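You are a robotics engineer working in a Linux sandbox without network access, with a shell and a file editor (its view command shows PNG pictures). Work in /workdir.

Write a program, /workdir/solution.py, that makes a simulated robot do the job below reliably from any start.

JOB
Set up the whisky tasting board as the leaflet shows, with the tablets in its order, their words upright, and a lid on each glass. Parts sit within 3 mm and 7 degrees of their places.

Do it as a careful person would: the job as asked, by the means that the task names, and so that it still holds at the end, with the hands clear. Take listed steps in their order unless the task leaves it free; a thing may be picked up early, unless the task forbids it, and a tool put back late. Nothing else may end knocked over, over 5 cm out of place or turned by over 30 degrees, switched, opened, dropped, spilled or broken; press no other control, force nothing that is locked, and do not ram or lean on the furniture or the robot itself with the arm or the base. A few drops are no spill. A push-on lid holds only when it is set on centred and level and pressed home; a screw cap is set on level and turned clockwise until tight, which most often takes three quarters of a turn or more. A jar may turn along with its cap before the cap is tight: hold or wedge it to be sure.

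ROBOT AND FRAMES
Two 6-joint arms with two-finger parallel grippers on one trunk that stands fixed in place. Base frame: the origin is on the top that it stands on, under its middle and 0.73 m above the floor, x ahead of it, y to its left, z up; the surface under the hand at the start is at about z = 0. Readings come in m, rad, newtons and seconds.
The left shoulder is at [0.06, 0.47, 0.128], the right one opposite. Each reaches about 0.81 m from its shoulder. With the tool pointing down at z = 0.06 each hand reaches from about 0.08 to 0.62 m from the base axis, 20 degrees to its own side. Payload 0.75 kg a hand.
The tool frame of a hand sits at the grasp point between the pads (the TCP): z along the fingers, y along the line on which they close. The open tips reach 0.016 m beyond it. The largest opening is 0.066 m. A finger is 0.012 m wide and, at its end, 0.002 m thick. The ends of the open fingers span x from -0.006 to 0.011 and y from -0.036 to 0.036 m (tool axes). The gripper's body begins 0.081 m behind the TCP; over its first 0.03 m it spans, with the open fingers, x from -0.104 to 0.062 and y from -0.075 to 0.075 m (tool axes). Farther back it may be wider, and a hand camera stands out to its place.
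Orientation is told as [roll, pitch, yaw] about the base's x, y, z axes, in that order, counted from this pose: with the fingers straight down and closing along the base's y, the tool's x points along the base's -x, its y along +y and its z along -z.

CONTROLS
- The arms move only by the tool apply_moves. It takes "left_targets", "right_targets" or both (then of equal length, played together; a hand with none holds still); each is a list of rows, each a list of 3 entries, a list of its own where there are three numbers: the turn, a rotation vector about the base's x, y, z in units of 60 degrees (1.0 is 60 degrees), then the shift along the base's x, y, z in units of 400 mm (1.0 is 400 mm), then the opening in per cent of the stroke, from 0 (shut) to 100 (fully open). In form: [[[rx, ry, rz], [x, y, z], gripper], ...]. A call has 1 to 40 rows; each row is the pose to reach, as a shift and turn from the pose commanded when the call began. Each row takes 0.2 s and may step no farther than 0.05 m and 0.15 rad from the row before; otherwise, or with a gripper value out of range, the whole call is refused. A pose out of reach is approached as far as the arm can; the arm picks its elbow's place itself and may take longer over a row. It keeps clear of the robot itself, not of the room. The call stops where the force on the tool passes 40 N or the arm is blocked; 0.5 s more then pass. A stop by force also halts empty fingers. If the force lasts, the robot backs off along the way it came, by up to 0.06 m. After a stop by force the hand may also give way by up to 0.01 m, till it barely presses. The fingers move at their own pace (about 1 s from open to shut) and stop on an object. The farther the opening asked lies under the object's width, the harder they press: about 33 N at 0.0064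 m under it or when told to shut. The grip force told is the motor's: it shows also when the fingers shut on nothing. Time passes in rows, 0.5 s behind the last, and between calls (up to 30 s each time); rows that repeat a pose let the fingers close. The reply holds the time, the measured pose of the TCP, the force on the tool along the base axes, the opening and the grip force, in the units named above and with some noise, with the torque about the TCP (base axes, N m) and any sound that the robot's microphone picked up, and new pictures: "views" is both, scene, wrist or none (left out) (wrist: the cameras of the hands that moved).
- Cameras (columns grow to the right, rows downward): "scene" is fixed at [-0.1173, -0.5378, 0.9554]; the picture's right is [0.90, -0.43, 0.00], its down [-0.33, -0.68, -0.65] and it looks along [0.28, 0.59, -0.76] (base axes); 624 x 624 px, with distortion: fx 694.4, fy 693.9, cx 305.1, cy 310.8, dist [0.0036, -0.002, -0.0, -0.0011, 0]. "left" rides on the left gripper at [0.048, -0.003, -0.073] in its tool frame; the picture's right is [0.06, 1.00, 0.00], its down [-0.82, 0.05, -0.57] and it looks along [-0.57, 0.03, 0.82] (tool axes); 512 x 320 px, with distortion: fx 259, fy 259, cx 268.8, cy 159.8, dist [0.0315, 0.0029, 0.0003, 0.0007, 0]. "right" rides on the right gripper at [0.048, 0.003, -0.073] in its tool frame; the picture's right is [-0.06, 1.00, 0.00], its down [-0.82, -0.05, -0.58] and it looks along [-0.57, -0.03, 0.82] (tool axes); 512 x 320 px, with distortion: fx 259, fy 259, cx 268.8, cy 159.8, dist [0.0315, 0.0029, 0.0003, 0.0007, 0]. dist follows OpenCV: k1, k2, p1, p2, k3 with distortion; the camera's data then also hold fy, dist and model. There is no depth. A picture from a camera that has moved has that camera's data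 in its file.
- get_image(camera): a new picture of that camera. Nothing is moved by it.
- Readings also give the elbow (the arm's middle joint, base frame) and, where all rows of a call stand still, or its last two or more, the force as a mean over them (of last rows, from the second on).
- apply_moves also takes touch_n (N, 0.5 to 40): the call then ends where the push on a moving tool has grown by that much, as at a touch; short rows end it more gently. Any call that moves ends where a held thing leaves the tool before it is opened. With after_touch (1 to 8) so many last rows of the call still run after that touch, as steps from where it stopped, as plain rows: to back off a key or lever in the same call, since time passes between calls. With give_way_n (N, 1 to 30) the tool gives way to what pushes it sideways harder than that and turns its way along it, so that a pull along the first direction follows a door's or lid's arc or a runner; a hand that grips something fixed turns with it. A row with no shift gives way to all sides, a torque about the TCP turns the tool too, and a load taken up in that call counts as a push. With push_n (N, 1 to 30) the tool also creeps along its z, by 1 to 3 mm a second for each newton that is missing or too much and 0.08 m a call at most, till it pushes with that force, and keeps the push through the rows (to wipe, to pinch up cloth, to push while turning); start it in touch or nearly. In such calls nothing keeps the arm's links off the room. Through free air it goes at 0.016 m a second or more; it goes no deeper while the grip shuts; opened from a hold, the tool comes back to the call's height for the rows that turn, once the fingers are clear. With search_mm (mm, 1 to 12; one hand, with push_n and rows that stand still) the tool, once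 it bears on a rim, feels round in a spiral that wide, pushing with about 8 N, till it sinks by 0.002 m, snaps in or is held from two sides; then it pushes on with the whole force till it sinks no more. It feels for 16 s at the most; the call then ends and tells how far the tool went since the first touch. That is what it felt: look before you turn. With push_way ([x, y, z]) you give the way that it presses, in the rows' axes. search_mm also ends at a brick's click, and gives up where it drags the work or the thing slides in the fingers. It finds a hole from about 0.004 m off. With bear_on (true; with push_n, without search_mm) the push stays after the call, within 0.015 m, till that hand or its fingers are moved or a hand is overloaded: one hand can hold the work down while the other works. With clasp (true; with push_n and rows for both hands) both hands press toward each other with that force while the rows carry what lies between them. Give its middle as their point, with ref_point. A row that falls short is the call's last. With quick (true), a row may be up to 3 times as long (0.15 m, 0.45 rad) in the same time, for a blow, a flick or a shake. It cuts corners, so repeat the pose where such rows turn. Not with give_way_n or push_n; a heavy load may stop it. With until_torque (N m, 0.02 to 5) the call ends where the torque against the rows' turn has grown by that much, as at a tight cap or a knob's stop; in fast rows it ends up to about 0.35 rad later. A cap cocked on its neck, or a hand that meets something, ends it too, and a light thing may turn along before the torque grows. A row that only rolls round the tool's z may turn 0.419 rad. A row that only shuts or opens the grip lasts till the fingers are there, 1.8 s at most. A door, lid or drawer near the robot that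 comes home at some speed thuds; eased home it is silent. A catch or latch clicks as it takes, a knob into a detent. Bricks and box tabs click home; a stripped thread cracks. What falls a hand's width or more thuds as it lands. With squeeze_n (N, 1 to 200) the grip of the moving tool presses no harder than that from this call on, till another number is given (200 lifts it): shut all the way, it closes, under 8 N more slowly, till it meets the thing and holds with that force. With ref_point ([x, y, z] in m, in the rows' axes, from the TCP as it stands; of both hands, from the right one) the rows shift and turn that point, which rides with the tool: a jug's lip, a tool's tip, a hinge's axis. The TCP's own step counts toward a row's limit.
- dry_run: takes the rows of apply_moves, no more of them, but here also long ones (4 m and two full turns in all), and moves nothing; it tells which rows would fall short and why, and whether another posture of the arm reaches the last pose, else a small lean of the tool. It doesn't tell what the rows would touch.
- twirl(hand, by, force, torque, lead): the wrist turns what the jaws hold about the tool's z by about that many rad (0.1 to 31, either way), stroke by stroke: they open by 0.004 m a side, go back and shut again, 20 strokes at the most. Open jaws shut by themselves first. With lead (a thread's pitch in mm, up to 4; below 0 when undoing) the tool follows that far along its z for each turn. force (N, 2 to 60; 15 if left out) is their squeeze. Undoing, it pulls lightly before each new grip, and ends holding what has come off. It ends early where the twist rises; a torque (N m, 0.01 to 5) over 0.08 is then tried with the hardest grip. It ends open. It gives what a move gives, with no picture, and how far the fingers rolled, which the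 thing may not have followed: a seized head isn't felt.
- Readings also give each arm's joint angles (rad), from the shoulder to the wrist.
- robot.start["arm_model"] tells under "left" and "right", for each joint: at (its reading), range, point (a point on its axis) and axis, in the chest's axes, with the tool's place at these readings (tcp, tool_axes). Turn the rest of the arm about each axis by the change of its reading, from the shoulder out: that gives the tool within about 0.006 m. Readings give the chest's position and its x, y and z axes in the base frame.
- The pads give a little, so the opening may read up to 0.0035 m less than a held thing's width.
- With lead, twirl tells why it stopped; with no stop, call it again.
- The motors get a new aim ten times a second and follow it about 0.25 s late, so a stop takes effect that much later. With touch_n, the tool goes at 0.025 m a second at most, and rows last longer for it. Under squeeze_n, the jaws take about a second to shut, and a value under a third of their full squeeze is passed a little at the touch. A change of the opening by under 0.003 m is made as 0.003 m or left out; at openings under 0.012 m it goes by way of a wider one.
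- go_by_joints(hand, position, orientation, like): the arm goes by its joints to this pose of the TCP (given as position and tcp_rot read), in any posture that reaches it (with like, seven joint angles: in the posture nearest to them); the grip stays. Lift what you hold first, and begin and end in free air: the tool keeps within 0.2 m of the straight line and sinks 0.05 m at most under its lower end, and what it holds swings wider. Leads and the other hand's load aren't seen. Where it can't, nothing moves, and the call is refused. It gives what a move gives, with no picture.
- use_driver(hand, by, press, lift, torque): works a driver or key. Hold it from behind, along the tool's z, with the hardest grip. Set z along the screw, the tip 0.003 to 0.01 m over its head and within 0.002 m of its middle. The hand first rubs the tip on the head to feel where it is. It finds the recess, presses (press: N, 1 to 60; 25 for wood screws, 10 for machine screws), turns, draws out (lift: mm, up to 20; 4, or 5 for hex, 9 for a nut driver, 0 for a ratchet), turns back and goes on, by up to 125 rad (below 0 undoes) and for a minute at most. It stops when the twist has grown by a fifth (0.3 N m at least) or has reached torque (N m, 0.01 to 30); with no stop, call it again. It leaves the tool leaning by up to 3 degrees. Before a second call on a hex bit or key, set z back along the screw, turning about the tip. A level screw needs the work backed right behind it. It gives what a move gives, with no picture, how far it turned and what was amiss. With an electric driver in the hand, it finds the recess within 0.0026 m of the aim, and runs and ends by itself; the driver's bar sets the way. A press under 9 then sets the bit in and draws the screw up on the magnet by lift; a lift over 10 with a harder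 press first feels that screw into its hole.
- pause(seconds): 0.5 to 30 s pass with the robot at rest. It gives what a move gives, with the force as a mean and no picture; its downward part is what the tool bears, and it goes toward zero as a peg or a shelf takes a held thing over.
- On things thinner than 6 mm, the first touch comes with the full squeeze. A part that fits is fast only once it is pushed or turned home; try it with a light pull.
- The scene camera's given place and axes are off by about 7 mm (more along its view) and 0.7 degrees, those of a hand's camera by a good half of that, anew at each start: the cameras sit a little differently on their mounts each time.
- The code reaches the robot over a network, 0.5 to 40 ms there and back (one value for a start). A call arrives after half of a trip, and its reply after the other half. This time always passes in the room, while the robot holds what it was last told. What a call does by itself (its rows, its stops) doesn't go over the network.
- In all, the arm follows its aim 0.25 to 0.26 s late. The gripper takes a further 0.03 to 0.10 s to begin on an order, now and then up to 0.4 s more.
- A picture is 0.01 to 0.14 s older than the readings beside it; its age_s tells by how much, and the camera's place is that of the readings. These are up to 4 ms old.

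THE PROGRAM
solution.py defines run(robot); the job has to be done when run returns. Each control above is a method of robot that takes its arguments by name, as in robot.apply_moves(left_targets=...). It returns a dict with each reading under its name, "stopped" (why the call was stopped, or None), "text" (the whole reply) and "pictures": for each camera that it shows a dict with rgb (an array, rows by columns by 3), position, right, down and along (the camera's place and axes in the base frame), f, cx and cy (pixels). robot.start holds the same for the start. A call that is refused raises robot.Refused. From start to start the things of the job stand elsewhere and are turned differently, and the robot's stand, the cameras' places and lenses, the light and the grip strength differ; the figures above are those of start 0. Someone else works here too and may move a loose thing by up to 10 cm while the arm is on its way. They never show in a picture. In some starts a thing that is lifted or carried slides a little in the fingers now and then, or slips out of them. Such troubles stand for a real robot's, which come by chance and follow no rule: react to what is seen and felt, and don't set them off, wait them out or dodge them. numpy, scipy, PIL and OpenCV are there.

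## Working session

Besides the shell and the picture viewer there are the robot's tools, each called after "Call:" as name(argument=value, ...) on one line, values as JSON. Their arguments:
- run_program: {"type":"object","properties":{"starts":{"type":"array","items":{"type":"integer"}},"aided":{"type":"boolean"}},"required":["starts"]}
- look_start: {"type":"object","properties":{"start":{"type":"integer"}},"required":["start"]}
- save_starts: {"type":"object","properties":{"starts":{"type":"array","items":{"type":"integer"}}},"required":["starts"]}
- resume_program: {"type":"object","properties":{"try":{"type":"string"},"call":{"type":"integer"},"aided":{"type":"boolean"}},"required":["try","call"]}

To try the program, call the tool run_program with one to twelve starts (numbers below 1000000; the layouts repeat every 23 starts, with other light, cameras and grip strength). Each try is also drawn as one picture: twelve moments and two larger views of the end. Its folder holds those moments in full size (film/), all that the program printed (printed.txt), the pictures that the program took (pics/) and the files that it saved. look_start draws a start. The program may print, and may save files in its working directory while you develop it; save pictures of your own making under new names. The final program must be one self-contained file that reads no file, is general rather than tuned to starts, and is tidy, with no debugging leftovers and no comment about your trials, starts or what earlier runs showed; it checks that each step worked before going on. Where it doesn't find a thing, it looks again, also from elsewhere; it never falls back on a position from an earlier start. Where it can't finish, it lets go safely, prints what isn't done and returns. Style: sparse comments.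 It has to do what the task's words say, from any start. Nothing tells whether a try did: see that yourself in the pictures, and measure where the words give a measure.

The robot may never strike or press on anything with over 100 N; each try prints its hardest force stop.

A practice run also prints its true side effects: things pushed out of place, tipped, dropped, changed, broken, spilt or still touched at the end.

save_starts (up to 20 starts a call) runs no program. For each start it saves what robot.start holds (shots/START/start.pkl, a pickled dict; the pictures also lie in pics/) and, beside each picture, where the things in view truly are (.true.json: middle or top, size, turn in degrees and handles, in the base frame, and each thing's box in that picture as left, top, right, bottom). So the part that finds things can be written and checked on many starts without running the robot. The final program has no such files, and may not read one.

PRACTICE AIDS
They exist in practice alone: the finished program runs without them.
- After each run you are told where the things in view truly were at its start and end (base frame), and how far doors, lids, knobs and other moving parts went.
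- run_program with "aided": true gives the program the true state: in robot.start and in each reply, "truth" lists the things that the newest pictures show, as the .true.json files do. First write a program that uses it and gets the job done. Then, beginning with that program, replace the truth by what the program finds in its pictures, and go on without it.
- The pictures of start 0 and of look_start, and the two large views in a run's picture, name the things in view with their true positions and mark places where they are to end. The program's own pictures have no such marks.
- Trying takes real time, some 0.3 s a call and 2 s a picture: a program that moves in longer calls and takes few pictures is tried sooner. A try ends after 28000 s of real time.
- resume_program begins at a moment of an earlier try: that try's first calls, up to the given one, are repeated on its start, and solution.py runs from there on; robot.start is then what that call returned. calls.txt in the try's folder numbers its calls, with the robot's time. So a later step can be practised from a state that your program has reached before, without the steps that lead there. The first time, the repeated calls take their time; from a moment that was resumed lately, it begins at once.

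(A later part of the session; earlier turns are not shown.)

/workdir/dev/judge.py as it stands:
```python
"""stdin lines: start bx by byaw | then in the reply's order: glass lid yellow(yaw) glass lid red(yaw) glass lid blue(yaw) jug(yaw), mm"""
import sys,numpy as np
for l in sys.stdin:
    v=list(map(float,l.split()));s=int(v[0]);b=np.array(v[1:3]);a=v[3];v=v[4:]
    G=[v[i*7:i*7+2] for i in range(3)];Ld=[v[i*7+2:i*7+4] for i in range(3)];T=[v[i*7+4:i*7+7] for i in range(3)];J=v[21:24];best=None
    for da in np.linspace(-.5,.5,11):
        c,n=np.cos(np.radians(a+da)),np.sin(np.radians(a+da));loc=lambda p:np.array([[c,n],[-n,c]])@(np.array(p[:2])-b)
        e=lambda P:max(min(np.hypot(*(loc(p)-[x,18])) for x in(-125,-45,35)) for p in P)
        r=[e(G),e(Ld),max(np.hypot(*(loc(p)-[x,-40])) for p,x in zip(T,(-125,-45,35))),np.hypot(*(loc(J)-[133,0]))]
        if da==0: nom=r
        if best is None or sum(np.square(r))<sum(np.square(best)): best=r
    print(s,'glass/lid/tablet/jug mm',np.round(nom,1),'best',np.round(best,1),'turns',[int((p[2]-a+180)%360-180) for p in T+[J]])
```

Call:
run_program(starts=[400,401,402,403,404,405,406,407,408,409,410,411])

```text
start 400: the program ran to its end; ended at 1429 s after 748 calls; force stops 0; side effects: none; picture: runs/032_start400/film.png
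truly, at the start (base frame, m): tasting board middle [0.359, 0.205, 0.012], turned -89.0 degrees; nosing glass middle [0.331, 0.458, 0.028], turned -113.0 degrees; nosing lid middle [0.199, 0.217, 0.013], turned 76.0 degrees; yellow tablet middle [0.263, 0.32, 0.027], turned -90.0 degrees; nosing glass middle [0.385, 0.49, 0.063], turned 128.0 degrees; nosing lid middle [0.127, 0.26, 0.013], turned 84.0 degrees; red tablet middle [0.263, 0.25, 0.027], turned -90.0 degrees; nosing glass middle [0.49, -0.064, 0.063], turned -4.0 degrees; nosing lid middle [0.477, 0.141, 0.013], turned 163.0 degrees; blue tablet middle [0.263, 0.39, 0.027], turned -90.0 degrees; little jug middle [0.31, -0.069, 0.034], turned -20.0 degrees; scrap tray middle [0.328, -0.185, 0.011], turned -90.0 degrees; corked nut middle [0.458, -0.21, 0.021], turned 90.0 degrees; sight glass middle [0.458, -0.28, 0.026], turned 90.0 degrees; tasting board leaflet middle [0.627, 0.21, 0.133], turned -90.0 degrees
truly, at the end (base frame, m): tasting board middle [0.359, 0.205, 0.012], turned -89.0 degrees; nosing glass middle [0.375, 0.331, 0.077], turned -60.0 degrees; nosing lid middle [0.377, 0.251, 0.145], turned 83.0 degrees; yellow tablet middle [0.318, 0.33, 0.031], turned -89.0 degrees; nosing glass middle [0.378, 0.17, 0.077], turned 125.0 degrees; nosing lid middle [0.378, 0.169, 0.145], turned 86.0 degrees; red tablet middle [0.319, 0.25, 0.031], turned -89.0 degrees; nosing glass middle [0.376, 0.251, 0.077], turned -5.0 degrees; nosing lid middle [0.375, 0.33, 0.145], turned 158.0 degrees; blue tablet middle [0.32, 0.169, 0.031], turned -89.0 degrees; little jug middle [0.362, 0.071, 0.048], turned -89.0 degrees; new seal middle [0.328, -0.44, 0.004], turned 90.0 degrees; perished seal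 middle [0.458, -0.44, 0.004], turned 90.0 degrees; optic top middle [0.458, -0.36, 0.01], turned 90.0 degrees; sight glass middle [0.458, -0.28, 0.026], turned 90.0 degrees; optic leaflet middle [0.627, -0.32, 0.133], turned -90.0 degrees
Looking again, since no way was found to bring the glass 1.

start 401: the program ran to its end; ended at 892 s after 566 calls; force stops 0; side effects: none; picture: runs/032_start401/film.png
truly, at the start (base frame, m): tasting board middle [0.41, 0.158, 0.012], turned -94.0 degrees; nosing glass middle [0.2, 0.31, 0.063], turned -53.0 degrees; nosing lid middle [0.218, 0.011, 0.013], turned 37.0 degrees; yellow tablet middle [0.263, 0.27, 0.027], turned -90.0 degrees; nosing glass middle [0.459, 0.412, 0.063], turned -155.0 degrees; nosing lid middle [0.168, 0.169, 0.013], turned 4.0 degrees; red tablet middle [0.263, 0.2, 0.027], turned -90.0 degrees; nosing glass middle [0.436, -0.07, 0.063], turned -69.0 degrees; nosing lid middle [0.107, -0.039, 0.013], turned -102.0 degrees; blue tablet middle [0.263, 0.34, 0.027], turned -90.0 degrees; little jug middle [0.289, -0.126, 0.034], turned -1.0 degrees; scrap tray middle [0.328, -0.235, 0.011], turned -90.0 degrees; tasting board leaflet middle [0.607, 0.107, 0.133], turned -90.0 degrees; corked nut middle [0.458, -0.26, 0.021], turned 90.0 degrees; sight glass middle [0.458, -0.33, 0.026], turned 90.0 degrees
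truly, at the end (base frame, m): tasting board middle [0.41, 0.158, 0.012], turned -94.0 degrees; nosing glass middle [0.432, 0.201, 0.077], turned -87.0 degrees; nosing lid middle [0.425, 0.121, 0.145], turned 33.0 degrees; yellow tablet middle [0.379, 0.285, 0.031], turned -94.0 degrees; nosing glass middle [0.424, 0.122, 0.077], turned -159.0 degrees; nosing lid middle [0.432, 0.201, 0.145], turned 0.0 degrees; red tablet middle [0.373, 0.206, 0.031], turned -94.0 degrees; nosing glass middle [0.437, 0.282, 0.077], turned -59.0 degrees; nosing lid middle [0.437, 0.281, 0.145], turned -105.0 degrees; blue tablet middle [0.367, 0.126, 0.031], turned -94.0 degrees; little jug middle [0.401, 0.024, 0.048], turned -94.0 degrees; new seal middle [0.328, -0.49, 0.004], turned 90.0 degrees; optic top middle [0.458, -0.41, 0.01], turned 90.0 degrees; sight glass middle [0.458, -0.33, 0.026], turned 90.0 degrees; perished seal middle [0.458, -0.49, 0.004], turned 90.0 degrees; scrap tray middle [0.328, -0.235, 0.011], turned -90.0 degrees
Looking again, since the jug is not where it was.
Looking again, since there is no room to set the jug down.

start 402: the program ran to its end; ended at 735 s after 490 calls; force stops 0; side effects: none; picture: runs/032_start402/film.png
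truly, at the start (base frame, m): tasting board middle [0.36, 0.113, 0.012], turned -89.0 degrees; nosing glass middle [0.365, 0.364, 0.063], turned -62.0 degrees; nosing lid middle [0.053, 0.26, 0.013], turned 124.0 degrees; yellow tablet middle [0.213, 0.27, 0.027], turned -90.0 degrees; nosing glass middle [0.376, 0.489, 0.063], turned 169.0 degrees; nosing lid middle [0.246, 0.11, 0.013], turned 163.0 degrees; red tablet middle [0.213, 0.2, 0.027], turned -90.0 degrees; nosing glass middle [0.494, -0.112, 0.063], turned -176.0 degrees; nosing lid middle [0.126, 0.039, 0.013], turned 95.0 degrees; blue tablet middle [0.213, 0.34, 0.027], turned -90.0 degrees; little jug middle [0.2, -0.057, 0.034], turned -21.0 degrees; perished seal middle [0.408, -0.49, 0.004], turned 90.0 degrees; optic top middle [0.408, -0.41, 0.01], turned 90.0 degrees; sight glass middle [0.408, -0.33, 0.026], turned 90.0 degrees; new seal middle [0.278, -0.49, 0.004], turned 90.0 degrees; optic leaflet middle [0.577, -0.37, 0.133], turned -90.0 degrees
truly, at the end (base frame, m): tasting board middle [0.36, 0.113, 0.012], turned -89.0 degrees; nosing glass middle [0.378, 0.077, 0.077], turned -60.0 degrees; nosing lid middle [0.376, 0.238, 0.145], turned 124.0 degrees; yellow tablet middle [0.319, 0.237, 0.031], turned -89.0 degrees; nosing glass middle [0.377, 0.159, 0.077], turned 170.0 degrees; nosing lid middle [0.379, 0.077, 0.145], turned 164.0 degrees; red tablet middle [0.319, 0.157, 0.031], turned -89.0 degrees; nosing glass middle [0.377, 0.239, 0.077], turned -147.0 degrees; nosing lid middle [0.377, 0.159, 0.145], turned 96.0 degrees; blue tablet middle [0.321, 0.076, 0.031], turned -89.0 degrees; little jug middle [0.361, -0.02, 0.048], turned -89.0 degrees; optic top middle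 [0.408, -0.41, 0.01], turned 90.0 degrees; sight glass middle [0.408, -0.33, 0.026], turned 90.0 degrees; new seal middle [0.278, -0.49, 0.004], turned 90.0 degrees; perished seal middle [0.408, -0.49, 0.004], turned 90.0 degrees; optic leaflet middle [0.577, -0.37, 0.133], turned -90.0 degrees

start 403: the program ran to its end; ended at 676 s after 481 calls; force stops 0; side effects: none; picture: runs/032_start403/film.png
truly, at the start (base frame, m): tasting board middle [0.416, 0.213, 0.012], turned -93.0 degrees; nosing glass middle [0.509, 0.483, 0.063], turned -1.0 degrees; nosing lid middle [0.25, 0.172, 0.013], turned 146.0 degrees; yellow tablet middle [0.263, 0.32, 0.027], turned -90.0 degrees; nosing glass middle [0.36, 0.477, 0.063], turned 150.0 degrees; nosing lid middle [0.123, 0.08, 0.013], turned -164.0 degrees; red tablet middle [0.263, 0.25, 0.027], turned -90.0 degrees; nosing glass middle [0.445, -0.095, 0.063], turned 89.0 degrees; nosing lid middle [0.166, 0.274, 0.013], turned 140.0 degrees; blue tablet middle [0.263, 0.39, 0.027], turned -90.0 degrees; little jug middle [0.335, -0.019, 0.034], turned 5.0 degrees; perished seal middle [0.458, -0.44, 0.004], turned 90.0 degrees; new seal middle [0.328, -0.44, 0.004], turned 90.0 degrees; optic top middle [0.458, -0.36, 0.01], turned 90.0 degrees; sight glass middle [0.458, -0.28, 0.026], turned 90.0 degrees; optic leaflet middle [0.627, -0.32, 0.133], turned -90.0 degrees
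truly, at the end (base frame, m): tasting board middle [0.416, 0.213, 0.012], turned -92.0 degrees; nosing glass middle [0.436, 0.257, 0.077], turned -3.0 degrees; nosing lid middle [0.432, 0.177, 0.145], turned 145.0 degrees; yellow tablet middle [0.381, 0.339, 0.031], turned -92.0 degrees; nosing glass middle [0.431, 0.177, 0.077], turned 147.0 degrees; nosing lid middle [0.436, 0.257, 0.145], turned -166.0 degrees; red tablet middle [0.378, 0.258, 0.031], turned -92.0 degrees; nosing glass middle [0.438, 0.336, 0.077], turned 88.0 degrees; nosing lid middle [0.439, 0.336, 0.145], turned 143.0 degrees; blue tablet middle [0.375, 0.179, 0.031], turned -93.0 degrees; little jug middle [0.41, 0.079, 0.048], turned -92.0 degrees; new seal middle [0.328, -0.44, 0.004], turned 90.0 degrees; perished seal middle [0.458, -0.44, 0.004], turned 90.0 degrees; optic top middle [0.458, -0.36, 0.01], turned 90.0 degrees; sight glass middle [0.458, -0.28, 0.026], turned 90.0 degrees; optic leaflet middle [0.627, -0.32, 0.133], turned -90.0 degrees

start 404: the program ran to its end; ended at 728 s after 495 calls; force stops 0; side effects: none; picture: runs/032_start404/film.png
truly, at the start (base frame, m): tasting board middle [0.374, 0.202, 0.012], turned -87.0 degrees; nosing glass middle [0.565, 0.449, 0.063], turned -18.0 degrees; nosing lid middle [0.269, -0.069, 0.013], turned -109.0 degrees; yellow tablet middle [0.213, 0.27, 0.027], turned -90.0 degrees; nosing glass middle [0.439, 0.517, 0.063], turned -164.0 degrees; nosing lid middle [0.085, 0.226, 0.013], turned 170.0 degrees; red tablet middle [0.213, 0.2, 0.027], turned -90.0 degrees; nosing glass middle [0.382, -0.115, 0.063], turned -171.0 degrees; nosing lid middle [0.177, -0.068, 0.013], turned -92.0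 degrees; blue tablet middle [0.213, 0.34, 0.027], turned -90.0 degrees; little jug middle [0.141, 0.076, 0.034], turned -25.0 degrees; perished seal middle [0.408, -0.49, 0.004], turned 90.0 degrees; optic top middle [0.408, -0.41, 0.01], turned 90.0 degrees; sight glass middle [0.408, -0.33, 0.026], turned 90.0 degrees; new seal middle [0.278, -0.49, 0.004], turned 90.0 degrees; optic leaflet middle [0.577, -0.37, 0.133], turned -90.0 degrees
truly, at the end (base frame, m): tasting board middle [0.374, 0.202, 0.012], turned -87.0 degrees; nosing glass middle [0.391, 0.247, 0.077], turned -14.0 degrees; nosing lid middle [0.386, 0.328, 0.145], turned -106.0 degrees; yellow tablet middle [0.327, 0.324, 0.031], turned -87.0 degrees; nosing glass middle [0.394, 0.168, 0.077], turned -160.0 degrees; nosing lid middle [0.39, 0.247, 0.145], turned 173.0 degrees; red tablet middle [0.331, 0.245, 0.031], turned -86.0 degrees; nosing glass middle [0.385, 0.329, 0.077], turned -169.0 degrees; nosing lid middle [0.394, 0.169, 0.145], turned -94.0 degrees; blue tablet middle [0.335, 0.165, 0.031], turned -87.0 degrees; little jug middle [0.38, 0.068, 0.048], turned -86.0 degrees; optic top middle [0.408, -0.41, 0.01], turned 90.0 degrees; sight glass middle [0.408, -0.33, 0.026], turned 90.0 degrees; new seal middle [0.278, -0.49, 0.004], turned 90.0 degrees; perished seal middle [0.408, -0.49, 0.004], turned 90.0 degrees; optic leaflet middle [0.577, -0.37, 0.133], turned -90.0 degrees

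start 405: the program ran to its end; ended at 1451 s after 1071 calls; force stops 0; side effects: none; picture: runs/032_start405/film.png
truly, at the start (base frame, m): tasting board middle [0.286, 0.153, 0.012], turned 76.0 degrees; nosing glass middle [0.321, 0.457, 0.063], turned 126.0 degrees; nosing lid middle [0.353, -0.068, 0.013], turned 4.0 degrees; yellow tablet middle [0.163, 0.27, 0.027], turned -90.0 degrees; nosing glass middle [0.055, 0.284, 0.063], turned 61.0 degrees; nosing lid middle [0.127, -0.146, 0.013], turned -51.0 degrees; red tablet middle [0.163, 0.2, 0.027], turned -90.0 degrees; nosing glass middle [0.434, -0.108, 0.063], turned -162.0 degrees; nosing lid middle [0.061, 0.116, 0.013], turned 148.0 degrees; blue tablet middle [0.163, 0.34, 0.027], turned -90.0 degrees; little jug middle [0.242, -0.089, 0.034], turned 130.0 degrees; optic leaflet middle [0.527, -0.37, 0.133], turned -90.0 degrees; perished seal middle [0.358, -0.49, 0.004], turned 90.0 degrees; optic top middle [0.358, -0.41, 0.01], turned 90.0 degrees; sight glass middle [0.358, -0.33, 0.026], turned 90.0 degrees; new seal middle [0.228, -0.49, 0.004], turned 90.0 degrees
truly, at the end (base frame, m): tasting board middle [0.286, 0.152, 0.012], turned 76.0 degrees; nosing glass middle [0.238, 0.035, 0.077], turned 130.0 degrees; nosing lid middle [0.277, 0.191, 0.145], turned 20.0 degrees; yellow tablet middle [0.294, 0.021, 0.031], turned 76.0 degrees; nosing glass middle [0.279, 0.191, 0.077], turned 61.0 degrees; nosing lid middle [0.257, 0.113, 0.145], turned -47.0 degrees; red tablet middle [0.314, 0.099, 0.031], turned -105.0 degrees; nosing glass middle [0.258, 0.113, 0.077], turned -146.0 degrees; nosing lid middle [0.238, 0.036, 0.145], turned 149.0 degrees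; blue tablet middle [0.334, 0.176, 0.031], turned 76.0 degrees; little jug middle [0.319, 0.282, 0.048], turned 76.0 degrees; optic top middle [0.358, -0.41, 0.01], turned 90.0 degrees; sight glass middle [0.358, -0.33, 0.026], turned 90.0 degrees; optic leaflet middle [0.527, -0.37, 0.133], turned -90.0 degrees; perished seal middle [0.358, -0.49, 0.004], turned 90.0 degrees; new seal middle [0.228, -0.49, 0.004], turned 90.0 degrees
Looking again, since the red tablet does not go home.
Looking again, since carrying was stopped: stopped in row 9 (right hand): the held thing left the tool; the commanded pose is now the measured one.

start 406: the program ran to its end; ended at 645 s after 434 calls; force stops 0; side effects: none; picture: runs/032_start406/film.png
truly, at the start (base frame, m): tasting board middle [0.364, 0.255, 0.012], turned -89.0 degrees; nosing glass middle [0.131, 0.338, 0.063], turned 22.0 degrees; nosing lid middle [0.073, 0.113, 0.013], turned 104.0 degrees; yellow tablet middle [0.213, 0.32, 0.027], turned -90.0 degrees; nosing glass middle [0.331, 0.487, 0.063], turned -136.0 degrees; nosing lid middle [0.2, 0.149, 0.013], turned -166.0 degrees; red tablet middle [0.213, 0.25, 0.027], turned -90.0 degrees; nosing glass middle [0.38, 0.006, 0.063], turned -69.0 degrees; nosing lid middle [0.179, 0.068, 0.013], turned -5.0 degrees; blue tablet middle [0.213, 0.39, 0.027], turned -90.0 degrees; little jug middle [0.239, -0.068, 0.034], turned 51.0 degrees; perished seal middle [0.408, -0.44, 0.004], turned 90.0 degrees; optic top middle [0.408, -0.36, 0.01], turned 90.0 degrees; optic leaflet middle [0.577, -0.32, 0.133], turned -90.0 degrees; sight glass middle [0.408, -0.28, 0.026], turned 90.0 degrees; tasting board leaflet middle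 [0.558, 0.24, 0.133], turned -85.0 degrees
truly, at the end (base frame, m): tasting board middle [0.364, 0.255, 0.012], turned -89.0 degrees; nosing glass middle [0.38, 0.38, 0.077], turned 113.0 degrees; nosing lid middle [0.381, 0.379, 0.145], turned 105.0 degrees; yellow tablet middle [0.323, 0.379, 0.031], turned -90.0 degrees; nosing glass middle [0.382, 0.22, 0.077], turned -136.0 degrees; nosing lid middle [0.381, 0.3, 0.145], turned -166.0 degrees; red tablet middle [0.324, 0.3, 0.031], turned -89.0 degrees; nosing glass middle [0.381, 0.299, 0.077], turned -68.0 degrees; nosing lid middle [0.383, 0.219, 0.145], turned -4.0 degrees; blue tablet middle [0.324, 0.219, 0.031], turned -90.0 degrees; little jug middle [0.365, 0.122, 0.048], turned -89.0 degrees; perished seal middle [0.408, -0.44, 0.004], turned 90.0 degrees; optic top middle [0.408, -0.36, 0.01], turned 90.0 degrees; sight glass middle [0.408, -0.28, 0.026], turned 90.0 degrees; optic leaflet middle [0.577, -0.32, 0.133], turned -90.0 degrees; tasting board leaflet middle [0.558, 0.24, 0.133], turned -85.0 degrees

start 407: the program ran to its end; ended at 801 s after 542 calls; force stops 0; side effects: none; picture: runs/032_start407/film.png
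truly, at the start (base frame, m): tasting board middle [0.384, 0.223, 0.012], turned -104.0 degrees; nosing glass middle [0.296, 0.508, 0.063], turned 75.0 degrees; nosing lid middle [0.343, -0.013, 0.013], turned 93.0 degrees; yellow tablet middle [0.263, 0.32, 0.027], turned -90.0 degrees; nosing glass middle [0.44, 0.456, 0.063], turned -42.0 degrees; nosing lid middle [0.117, 0.347, 0.013], turned 130.0 degrees; red tablet middle [0.263, 0.25, 0.027], turned -90.0 degrees; nosing glass middle [0.445, -0.054, 0.063], turned -40.0 degrees; nosing lid middle [0.141, 0.061, 0.013], turned -171.0 degrees; blue tablet middle [0.263, 0.39, 0.027], turned -90.0 degrees; little jug middle [0.163, -0.058, 0.034], turned 166.0 degrees; perished seal middle [0.458, -0.44, 0.004], turned 90.0 degrees; new seal middle [0.328, -0.44, 0.004], turned 90.0 degrees; optic top middle [0.458, -0.36, 0.01], turned 90.0 degrees; sight glass middle [0.458, -0.28, 0.026], turned 90.0 degrees; optic leaflet middle [0.627, -0.32, 0.133], turned -90.0 degrees
truly, at the end (base frame, m): tasting board middle [0.384, 0.223, 0.012], turned -104.0 degrees; nosing glass middle [0.412, 0.262, 0.077], turned 81.0 degrees; nosing lid middle [0.412, 0.262, 0.145], turned 94.0 degrees; yellow tablet middle [0.375, 0.355, 0.031], turned -104.0 degrees; nosing glass middle [0.393, 0.185, 0.077], turned -37.0 degrees; nosing lid middle [0.431, 0.34, 0.145], turned 132.0 degrees; red tablet middle [0.356, 0.277, 0.031], turned -104.0 degrees; nosing glass middle [0.43, 0.34, 0.077], turned -37.0 degrees; nosing lid middle [0.393, 0.184, 0.145], turned -163.0 degrees; blue tablet middle [0.337, 0.197, 0.031], turned -104.0 degrees; little jug middle [0.352, 0.092, 0.048], turned -103.0 degrees; new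 seal middle [0.328, -0.44, 0.004], turned 90.0 degrees; perished seal middle [0.458, -0.44, 0.004], turned 90.0 degrees; optic top middle [0.458, -0.36, 0.01], turned 90.0 degrees; sight glass middle [0.458, -0.28, 0.026], turned 90.0 degrees; optic leaflet middle [0.627, -0.32, 0.133], turned -90.0 degrees
Looking again, since carrying was stopped: stopped in row 7 (left hand): the held thing left the tool; the commanded pose is now the measured one.

start 408: the program ran to its end; ended at 712 s after 483 calls; force stops 0; side effects: none; picture: runs/032_start408/film.png
truly, at the start (base frame, m): tasting board middle [0.369, 0.168, 0.012], turned -77.0 degrees; nosing glass middle [0.453, 0.451, 0.063], turned 151.0 degrees; nosing lid middle [0.097, 0.163, 0.013], turned 153.0 degrees; yellow tablet middle [0.213, 0.27, 0.027], turned -90.0 degrees; nosing glass middle [0.276, 0.443, 0.063], turned -74.0 degrees; nosing lid middle [0.141, -0.108, 0.013], turned -108.0 degrees; red tablet middle [0.213, 0.2, 0.027], turned -90.0 degrees; nosing glass middle [0.333, -0.089, 0.063], turned -56.0 degrees; nosing lid middle [0.118, 0.028, 0.013], turned -151.0 degrees; blue tablet middle [0.213, 0.34, 0.027], turned -90.0 degrees; little jug middle [0.404, -0.177, 0.034], turned -13.0 degrees; perished seal middle [0.408, -0.49, 0.004], turned 90.0 degrees; optic top middle [0.408, -0.41, 0.01], turned 90.0 degrees; sight glass middle [0.408, -0.33, 0.026], turned 90.0 degrees; optic leaflet middle [0.577, -0.37, 0.133], turned -90.0 degrees; corked nut middle [0.408, -0.26, 0.021], turned 90.0 degrees
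truly, at the end (base frame, m): tasting board middle [0.369, 0.168, 0.012], turned -77.0 degrees; nosing glass middle [0.377, 0.217, 0.077], turned 149.0 degrees; nosing lid middle [0.394, 0.138, 0.145], turned 152.0 degrees; yellow tablet middle [0.303, 0.28, 0.031], turned -77.0 degrees; nosing glass middle [0.394, 0.138, 0.077], turned -75.0 degrees; nosing lid middle [0.359, 0.294, 0.145], turned -110.0 degrees; red tablet middle [0.321, 0.203, 0.031], turned -77.0 degrees; nosing glass middle [0.358, 0.294, 0.077], turned -56.0 degrees; nosing lid middle [0.377, 0.217, 0.145], turned -153.0 degrees; blue tablet middle [0.339, 0.125, 0.031], turned -77.0 degrees; little jug middle [0.399, 0.037, 0.048], turned -77.0 degrees; optic top middle [0.408, -0.41, 0.01], turned 90.0 degrees; sight glass middle [0.408, -0.33, 0.026], turned 90.0 degrees; perished seal middle [0.408, -0.49, 0.004], turned 90.0 degrees; optic leaflet middle [0.577, -0.37, 0.133], turned -90.0 degrees; corked nut middle [0.408, -0.26, 0.021], turned 90.0 degrees
Looking again, since the jug is not where it was.

start 409: the program ran to its end; ended at 773 s after 505 calls; force stops 0; side effects: none; picture: runs/032_start409/film.png
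truly, at the start (base frame, m): tasting board middle [0.35, 0.134, 0.012], turned 96.0 degrees; nosing glass middle [0.294, 0.365, 0.063], turned 30.0 degrees; nosing lid middle [0.073, 0.228, 0.013], turned -112.0 degrees; yellow tablet middle [0.213, 0.27, 0.027], turned -90.0 degrees; nosing glass middle [0.41, 0.412, 0.063], turned 41.0 degrees; nosing lid middle [0.382, -0.175, 0.013], turned 34.0 degrees; red tablet middle [0.213, 0.2, 0.027], turned -90.0 degrees; nosing glass middle [0.171, 0.111, 0.063], turned -157.0 degrees; nosing lid middle [0.117, -0.094, 0.013], turned 137.0 degrees; blue tablet middle [0.213, 0.34, 0.027], turned -90.0 degrees; little jug middle [0.28, -0.104, 0.034], turned 119.0 degrees; scrap tray middle [0.278, -0.235, 0.011], turned -90.0 degrees; tasting board leaflet middle [0.577, 0.16, 0.133], turned -90.0 degrees; corked nut middle [0.408, -0.26, 0.021], turned 90.0 degrees; sight glass middle [0.408, -0.33, 0.026], turned 90.0 degrees
truly, at the end (base frame, m): tasting board middle [0.35, 0.135, 0.012], turned 97.0 degrees; nosing glass middle [0.347, 0.008, 0.077], turned 36.0 degrees; nosing lid middle [0.338, 0.087, 0.145], turned -105.0 degrees; yellow tablet middle [0.404, 0.016, 0.031], turned 96.0 degrees; nosing glass middle [0.328, 0.168, 0.077], turned 32.0 degrees; nosing lid middle [0.328, 0.168, 0.145], turned 26.0 degrees; red tablet middle [0.395, 0.094, 0.031], turned 97.0 degrees; nosing glass middle [0.338, 0.088, 0.077], turned -151.0 degrees; nosing lid middle [0.346, 0.007, 0.145], turned 128.0 degrees; blue tablet middle [0.386, 0.175, 0.031], turned 97.0 degrees; little jug middle [0.336, 0.267, 0.048], turned 96.0 degrees; optic top middle [0.408, -0.41, 0.01], turned 90.0 degrees; new seal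 middle [0.278, -0.49, 0.004], turned 90.0 degrees; sight glass middle [0.408, -0.33, 0.026], turned 90.0 degrees; perished seal middle [0.408, -0.49, 0.004], turned 90.0 degrees; optic leaflet middle [0.577, -0.37, 0.133], turned -90.0 degrees

start 410: the program ran to its end; ended at 744 s after 502 calls; force stops 0; side effects: none; picture: runs/032_start410/film.png
truly, at the start (base frame, m): tasting board middle [0.383, 0.159, 0.012], turned -83.0 degrees; nosing glass middle [0.337, 0.403, 0.063], turned -118.0 degrees; nosing lid middle [0.142, 0.056, 0.013], turned 131.0 degrees; yellow tablet middle [0.213, 0.27, 0.027], turned -90.0 degrees; nosing glass middle [0.438, 0.487, 0.063], turned 37.0 degrees; nosing lid middle [0.232, 0.009, 0.013], turned 70.0 degrees; red tablet middle [0.213, 0.2, 0.027], turned -90.0 degrees; nosing glass middle [0.233, 0.108, 0.063], turned -12.0 degrees; nosing lid middle [0.35, -0.108, 0.013], turned -98.0 degrees; blue tablet middle [0.213, 0.34, 0.027], turned -90.0 degrees; little jug middle [0.153, -0.085, 0.034], turned -132.0 degrees; scrap tray middle [0.278, -0.235, 0.011], turned -90.0 degrees; corked nut middle [0.408, -0.26, 0.021], turned 90.0 degrees; tasting board leaflet middle [0.577, 0.16, 0.133], turned -90.0 degrees; sight glass middle [0.408, -0.33, 0.026], turned 90.0 degrees
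truly, at the end (base frame, m): tasting board middle [0.383, 0.158, 0.012], turned -83.0 degrees; nosing glass middle [0.395, 0.205, 0.077], turned -126.0 degrees; nosing lid middle [0.404, 0.127, 0.145], turned 140.0 degrees; yellow tablet middle [0.329, 0.278, 0.031], turned -83.0 degrees; nosing glass middle [0.385, 0.284, 0.077], turned 40.0 degrees; nosing lid middle [0.395, 0.206, 0.145], turned 78.0 degrees; red tablet middle [0.338, 0.198, 0.031], turned -83.0 degrees; nosing glass middle [0.404, 0.127, 0.077], turned -6.0 degrees; nosing lid middle [0.386, 0.285, 0.145], turned -90.0 degrees; blue tablet middle [0.347, 0.12, 0.031], turned -83.0 degrees; little jug middle [0.397, 0.027, 0.048], turned -83.0 degrees; optic top middle [0.408, -0.41, 0.01], turned 90.0 degrees; sight glass middle [0.408, -0.33, 0.026], turned 90.0 degrees; new seal middle [0.278, -0.49, 0.004], turned 90.0 degrees; perished seal middle [0.408, -0.49, 0.004], turned 90.0 degrees; optic leaflet middle [0.577, -0.37, 0.133], turned -90.0 degrees
Looking again, since carrying was stopped: stopped in row 10 (left hand): the held thing left the tool; the commanded pose is now the measured one.

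start 411: the program ran to its end; ended at 722 s after 501 calls; force stops 0; side effects: none; picture: runs/032_start411/film.png
truly, at the start (base frame, m): tasting board middle [0.359, 0.208, 0.012], turned 84.0 degrees; nosing glass middle [0.288, 0.466, 0.063], turned 31.0 degrees; nosing lid middle [0.136, 0.316, 0.013], turned -104.0 degrees; yellow tablet middle [0.213, 0.27, 0.027], turned -90.0 degrees; nosing glass middle [0.386, 0.519, 0.063], turned -171.0 degrees; nosing lid middle [0.17, 0.035, 0.013], turned -174.0 degrees; red tablet middle [0.213, 0.2, 0.027], turned -90.0 degrees; nosing glass middle [0.34, -0.041, 0.063], turned -140.0 degrees; nosing lid middle [0.247, -0.043, 0.013], turned 87.0 degrees; blue tablet middle [0.213, 0.34, 0.027], turned -90.0 degrees; little jug middle [0.141, -0.046, 0.034], turned 172.0 degrees; scrap tray middle [0.278, -0.235, 0.011], turned -90.0 degrees; tasting board leaflet middle [0.567, 0.191, 0.133], turned -89.0 degrees; corked nut middle [0.408, -0.26, 0.021], turned 90.0 degrees; sight glass middle [0.408, -0.33, 0.026], turned 90.0 degrees
truly, at the end (base frame, m): tasting board middle [0.358, 0.209, 0.012], turned 85.0 degrees; nosing glass middle [0.328, 0.087, 0.077], turned 29.0 degrees; nosing lid middle [0.344, 0.246, 0.145], turned -109.0 degrees; yellow tablet middle [0.386, 0.081, 0.031], turned 85.0 degrees; nosing glass middle [0.336, 0.165, 0.077], turned 179.0 degrees; nosing lid middle [0.328, 0.086, 0.145], turned -179.0 degrees; red tablet middle [0.393, 0.161, 0.031], turned 85.0 degrees; nosing glass middle [0.343, 0.246, 0.077], turned -130.0 degrees; nosing lid middle [0.336, 0.164, 0.145], turned 78.0 degrees; blue tablet middle [0.401, 0.239, 0.031], turned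 85.0 degrees; little jug middle [0.369, 0.341, 0.048], turned 88.0 degrees; optic top middle [0.408, -0.41, 0.01], turned 90.0 degrees; sight glass middle [0.408, -0.33, 0.026], turned 90.0 degrees; new seal middle [0.278, -0.49, 0.004], turned 90.0 degrees; perished seal middle [0.408, -0.49, 0.004], turned 90.0 degrees; optic leaflet middle [0.577, -0.37, 0.133], turned -90.0 degrees
```

```bash
cd /workdir && python3 dev/judge.py <<'E'
400 359 205 -89 375 331 377 251 318 330 -89 378 170 378 169 319 250 -89 376 251 375 330 320 169 -89 362 71 -89
401 410 158 -94 432 201 425 121 379 285 -94 424 122 432 201 373 206 -94 437 282 437 281 367 126 -94 401 24 -94
402 360 113 -89 378 77 376 238 319 237 -89 377 159 379 77 319 157 -89 377 239 377 159 321 76 -89 361 -20 -89
403 416 213 -92 436 257 432 177 381 339 -92 431 177 436 257 378 258 -92 438 336 439 336 375 179 -93 410 79 -92
404 374 202 -87 391 247 386 328 327 324 -87 394 168 390 247 331 245 -86 385 329 394 169 335 165 -87 380 68 -86
405 286 152 76 238 35 277 191 294 21 76 279 191 257 113 314 99 -105 258 113 238 36 334 176 76 319 282 76
406 364 255 -89 380 380 381 379 323 379 -90 382 220 381 300 324 300 -89 381 299 383 219 324 219 -90 365 122 -89
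407 384 223 -104 412 262 412 262 375 355 -104 393 185 431 340 356 277 -104 430 340 393 184 337 197 -104 352 92 -103
408 369 168 -77 377 217 394 138 303 280 -77 394 138 359 294 321 203 -77 358 294 377 217 339 125 -77 399 37 -77
409 350 135 97 347 8 338 87 404 16 96 328 168 328 168 395 94 97 338 88 346 7 386 175 97 336 267 96
410 383 158 -83 395 205 404 127 329 278 -83 385 284 395 206 338 198 -83 404 127 386 285 347 120 -83 397 27 -83
411 358 209 85 328 87 344 246 386 81 85 336 165 328 86 393 161 85 343 246 336 164 401 239 85 369 341 88
E
cat dev/pics.py; ls runs/032_start405 runs/032_start405/pics | head -30; ls runs/032_start405/pics | wc -l
```

```text
400 glass/lid/tablet/jug mm [0.7 1.4 1.4 1.2] best [0.8 1.4 1.2 1.4] turns [0, 0, 0, 0]
401 glass/lid/tablet/jug mm [1.5 1.1 0.7 1.4] best [1.5 1.  0.6 1.4] turns [0, 0, 0, 0]
402 glass/lid/tablet/jug mm [1.5 1.4 1.4 1.3] best [1.2 1.3 1.7 0.4] turns [0, 0, 0, 0]
403 glass/lid/tablet/jug mm [1.8 1.4 1.4 1.7] best [1.6 1.2 1.6 1.3] turns [0, 0, -1, 0]
404 glass/lid/tablet/jug mm [1.6 1.  0.9 1.5] best [1.6 1.1 1.1 1.4] turns [0, 1, 0, 1]
405 glass/lid/tablet/jug mm [2.1 1.  0.8 1.3] best [1.9 0.8 0.6 1.1] turns [0, 179, 0, 0]
406 glass/lid/tablet/jug mm [1.3 1.8 1.2 1.3] best [1.3 1.4 0.7 0.2] turns [-1, 0, -1, 0]
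407 glass/lid/tablet/jug mm [1.7 0.7 1.7 2. ] best [0.8 0.8 1.3 1.9] turns [0, 0, 0, 1]
408 glass/lid/tablet/jug mm [1.2 1.2 1.4 1.4] best [1.2 1.2 1.3 1.4] turns [0, 0, 0, 0]
409 glass/lid/tablet/jug mm [0.8 2.2 1.2 2.2] best [1.1 1.8 0.8 1.1] turns [-1, 0, 0, -1]
410 glass/lid/tablet/jug mm [1.9 1.9 1.7 2.4] best [1.9 1.9 1.3 1.6] turns [0, 0, 0, 0]
411 glass/lid/tablet/jug mm [1.5 1.7 1.4 0.8] best [1.1 1.8 1.2 1.1] turns [0, 0, 0, 3]
"""pics.py RUN cols n n n"""
import sys,glob,cv2
sys.path.insert(0,'/workdir/tmp');from mo import montage
I=[]
for n in sys.argv[3:]:
    im=cv2.imread(glob.glob(f'/workdir/runs/{sys.argv[1]}/pics/{int(n):03d}_*.png')[0]);cv2.putText(im,n,(3,14),0,.5,(0,255,255));I.append(im)
montage(I,'/workdir/tmp/a.png',int(sys.argv[2]))
runs/032_start405:
calls.txt
film
film.png
pics
printed.txt
solution.py

runs/032_start405/pics:
000_left.json
000_left.png
000_right.json
000_right.png
000_scene.json
000_scene.png
003_right.json
003_right.png
006_right.json
006_right.png
009_right.json
009_right.png
011_right.json
011_right.png
014_right.json
014_right.png
016_right.json
016_right.png
019_right.json
019_right.png
022_right.json
422
```

View /workdir/runs/032_start405/film.png

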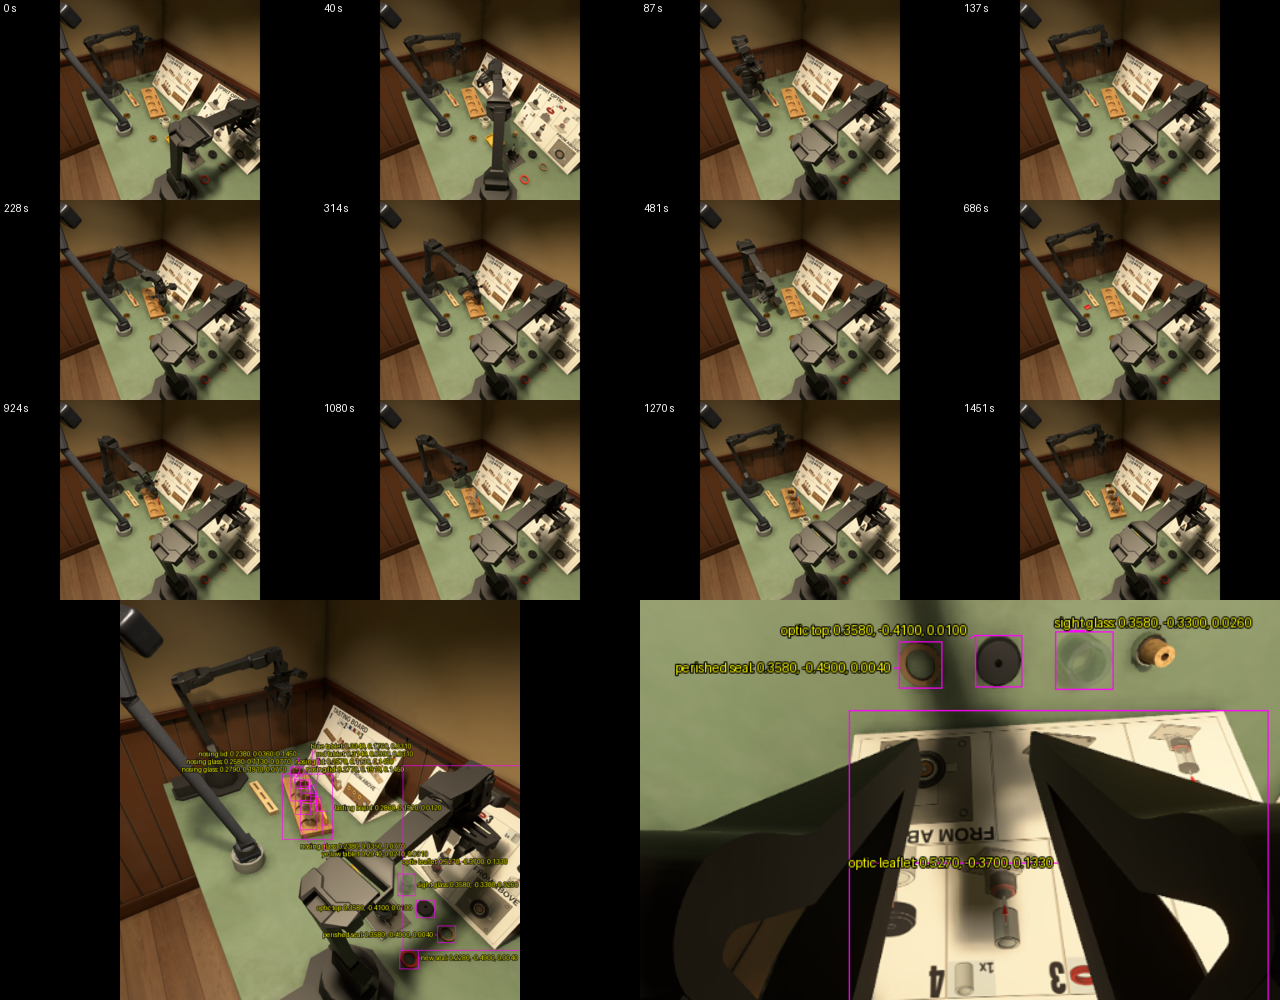

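```bash
cd /workdir && ls runs/032_start405/pics/*.png | sed 's/.*\///; s/.png//; s/_left/l/; s/_right/r/' | tr '\n' ' '; sed -n '100,104p' runs/032_start405/calls.txt
```

```text
000l 000r 000_scene 003r 006r 009r 011r 014r 016r 019r 022r 025l 028l 032l 035l 037l 040l 043l 045l 048l 050l 053l 056l 058l 061l 064l 066l 069l 072l 074l 077l 079l 082r 084r 086r 089r 091r 094r 096r 1002r 1004r 100l 1012r 1019r 1022r 1025l 1029l 1032l 1034l 1038l 1055l 1058l 1060l 1068l 106l 1071l 1074l 1080l 1091l 1094l 1099l 109l 1112l 1115l 1117l 1119l 1121l 1123l 1125l 1127l 112l 117l 135l 138l 144l 147l 150l 155l 169l 178l 185l 197l 211l 219l 226l 234l 243l 249l 252l 257l 263l 268l 274l 284l 295l 297l 302l 319l 325l 343l 354l 372l 376l 391l 397l 417l 422l 444l 449l 464l 471l 487l 495l 511l 517l 537l 543l 563l 566l 568l 570l 572l 574l 576l 580r 587r 590r 598l 600l 602l 604l 606l 609l 611l 615l 624l 627l 629l 638l 647l 649l 659l 662l 664l 669l 684l 686l 693l 696l 698l 703l 708l 715l 720l 727l 732l 739l 745l 752l 765l 767l 772l 775l 778l 783l 800l 803l 806r 812r 815r 817r 822r 830r 833r 836l 845l 848l 850l 855l 862l 865l 867l 872l 875l 877l 883l 896l 899l 901l 905l 909l 911l 915l 927l 930l 933r 938r 941r 944r 950r 957r 960r 963l 967l 970l 972l 976l 988l 991l 995r 999r 100 237.8 s apply_moves
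101 238.6 s apply_moves
102 239.3 s apply_moves
103 240.1 s apply_moves
104 240.8 s apply_moves
```

```bash
cd /workdir && python3 dev/pics.py 032_start405 4 252 263 268 274 284 302 319 325 343 354 372 376 537 543 563 568 && python3 -c "
import cv2;i=cv2.imread('tmp/a.png');cv2.imwrite('tmp/a.png',cv2.resize(i,None,fx=.8,fy=.8,interpolation=cv2.INTER_AREA))"
```

```text
(no output)
```

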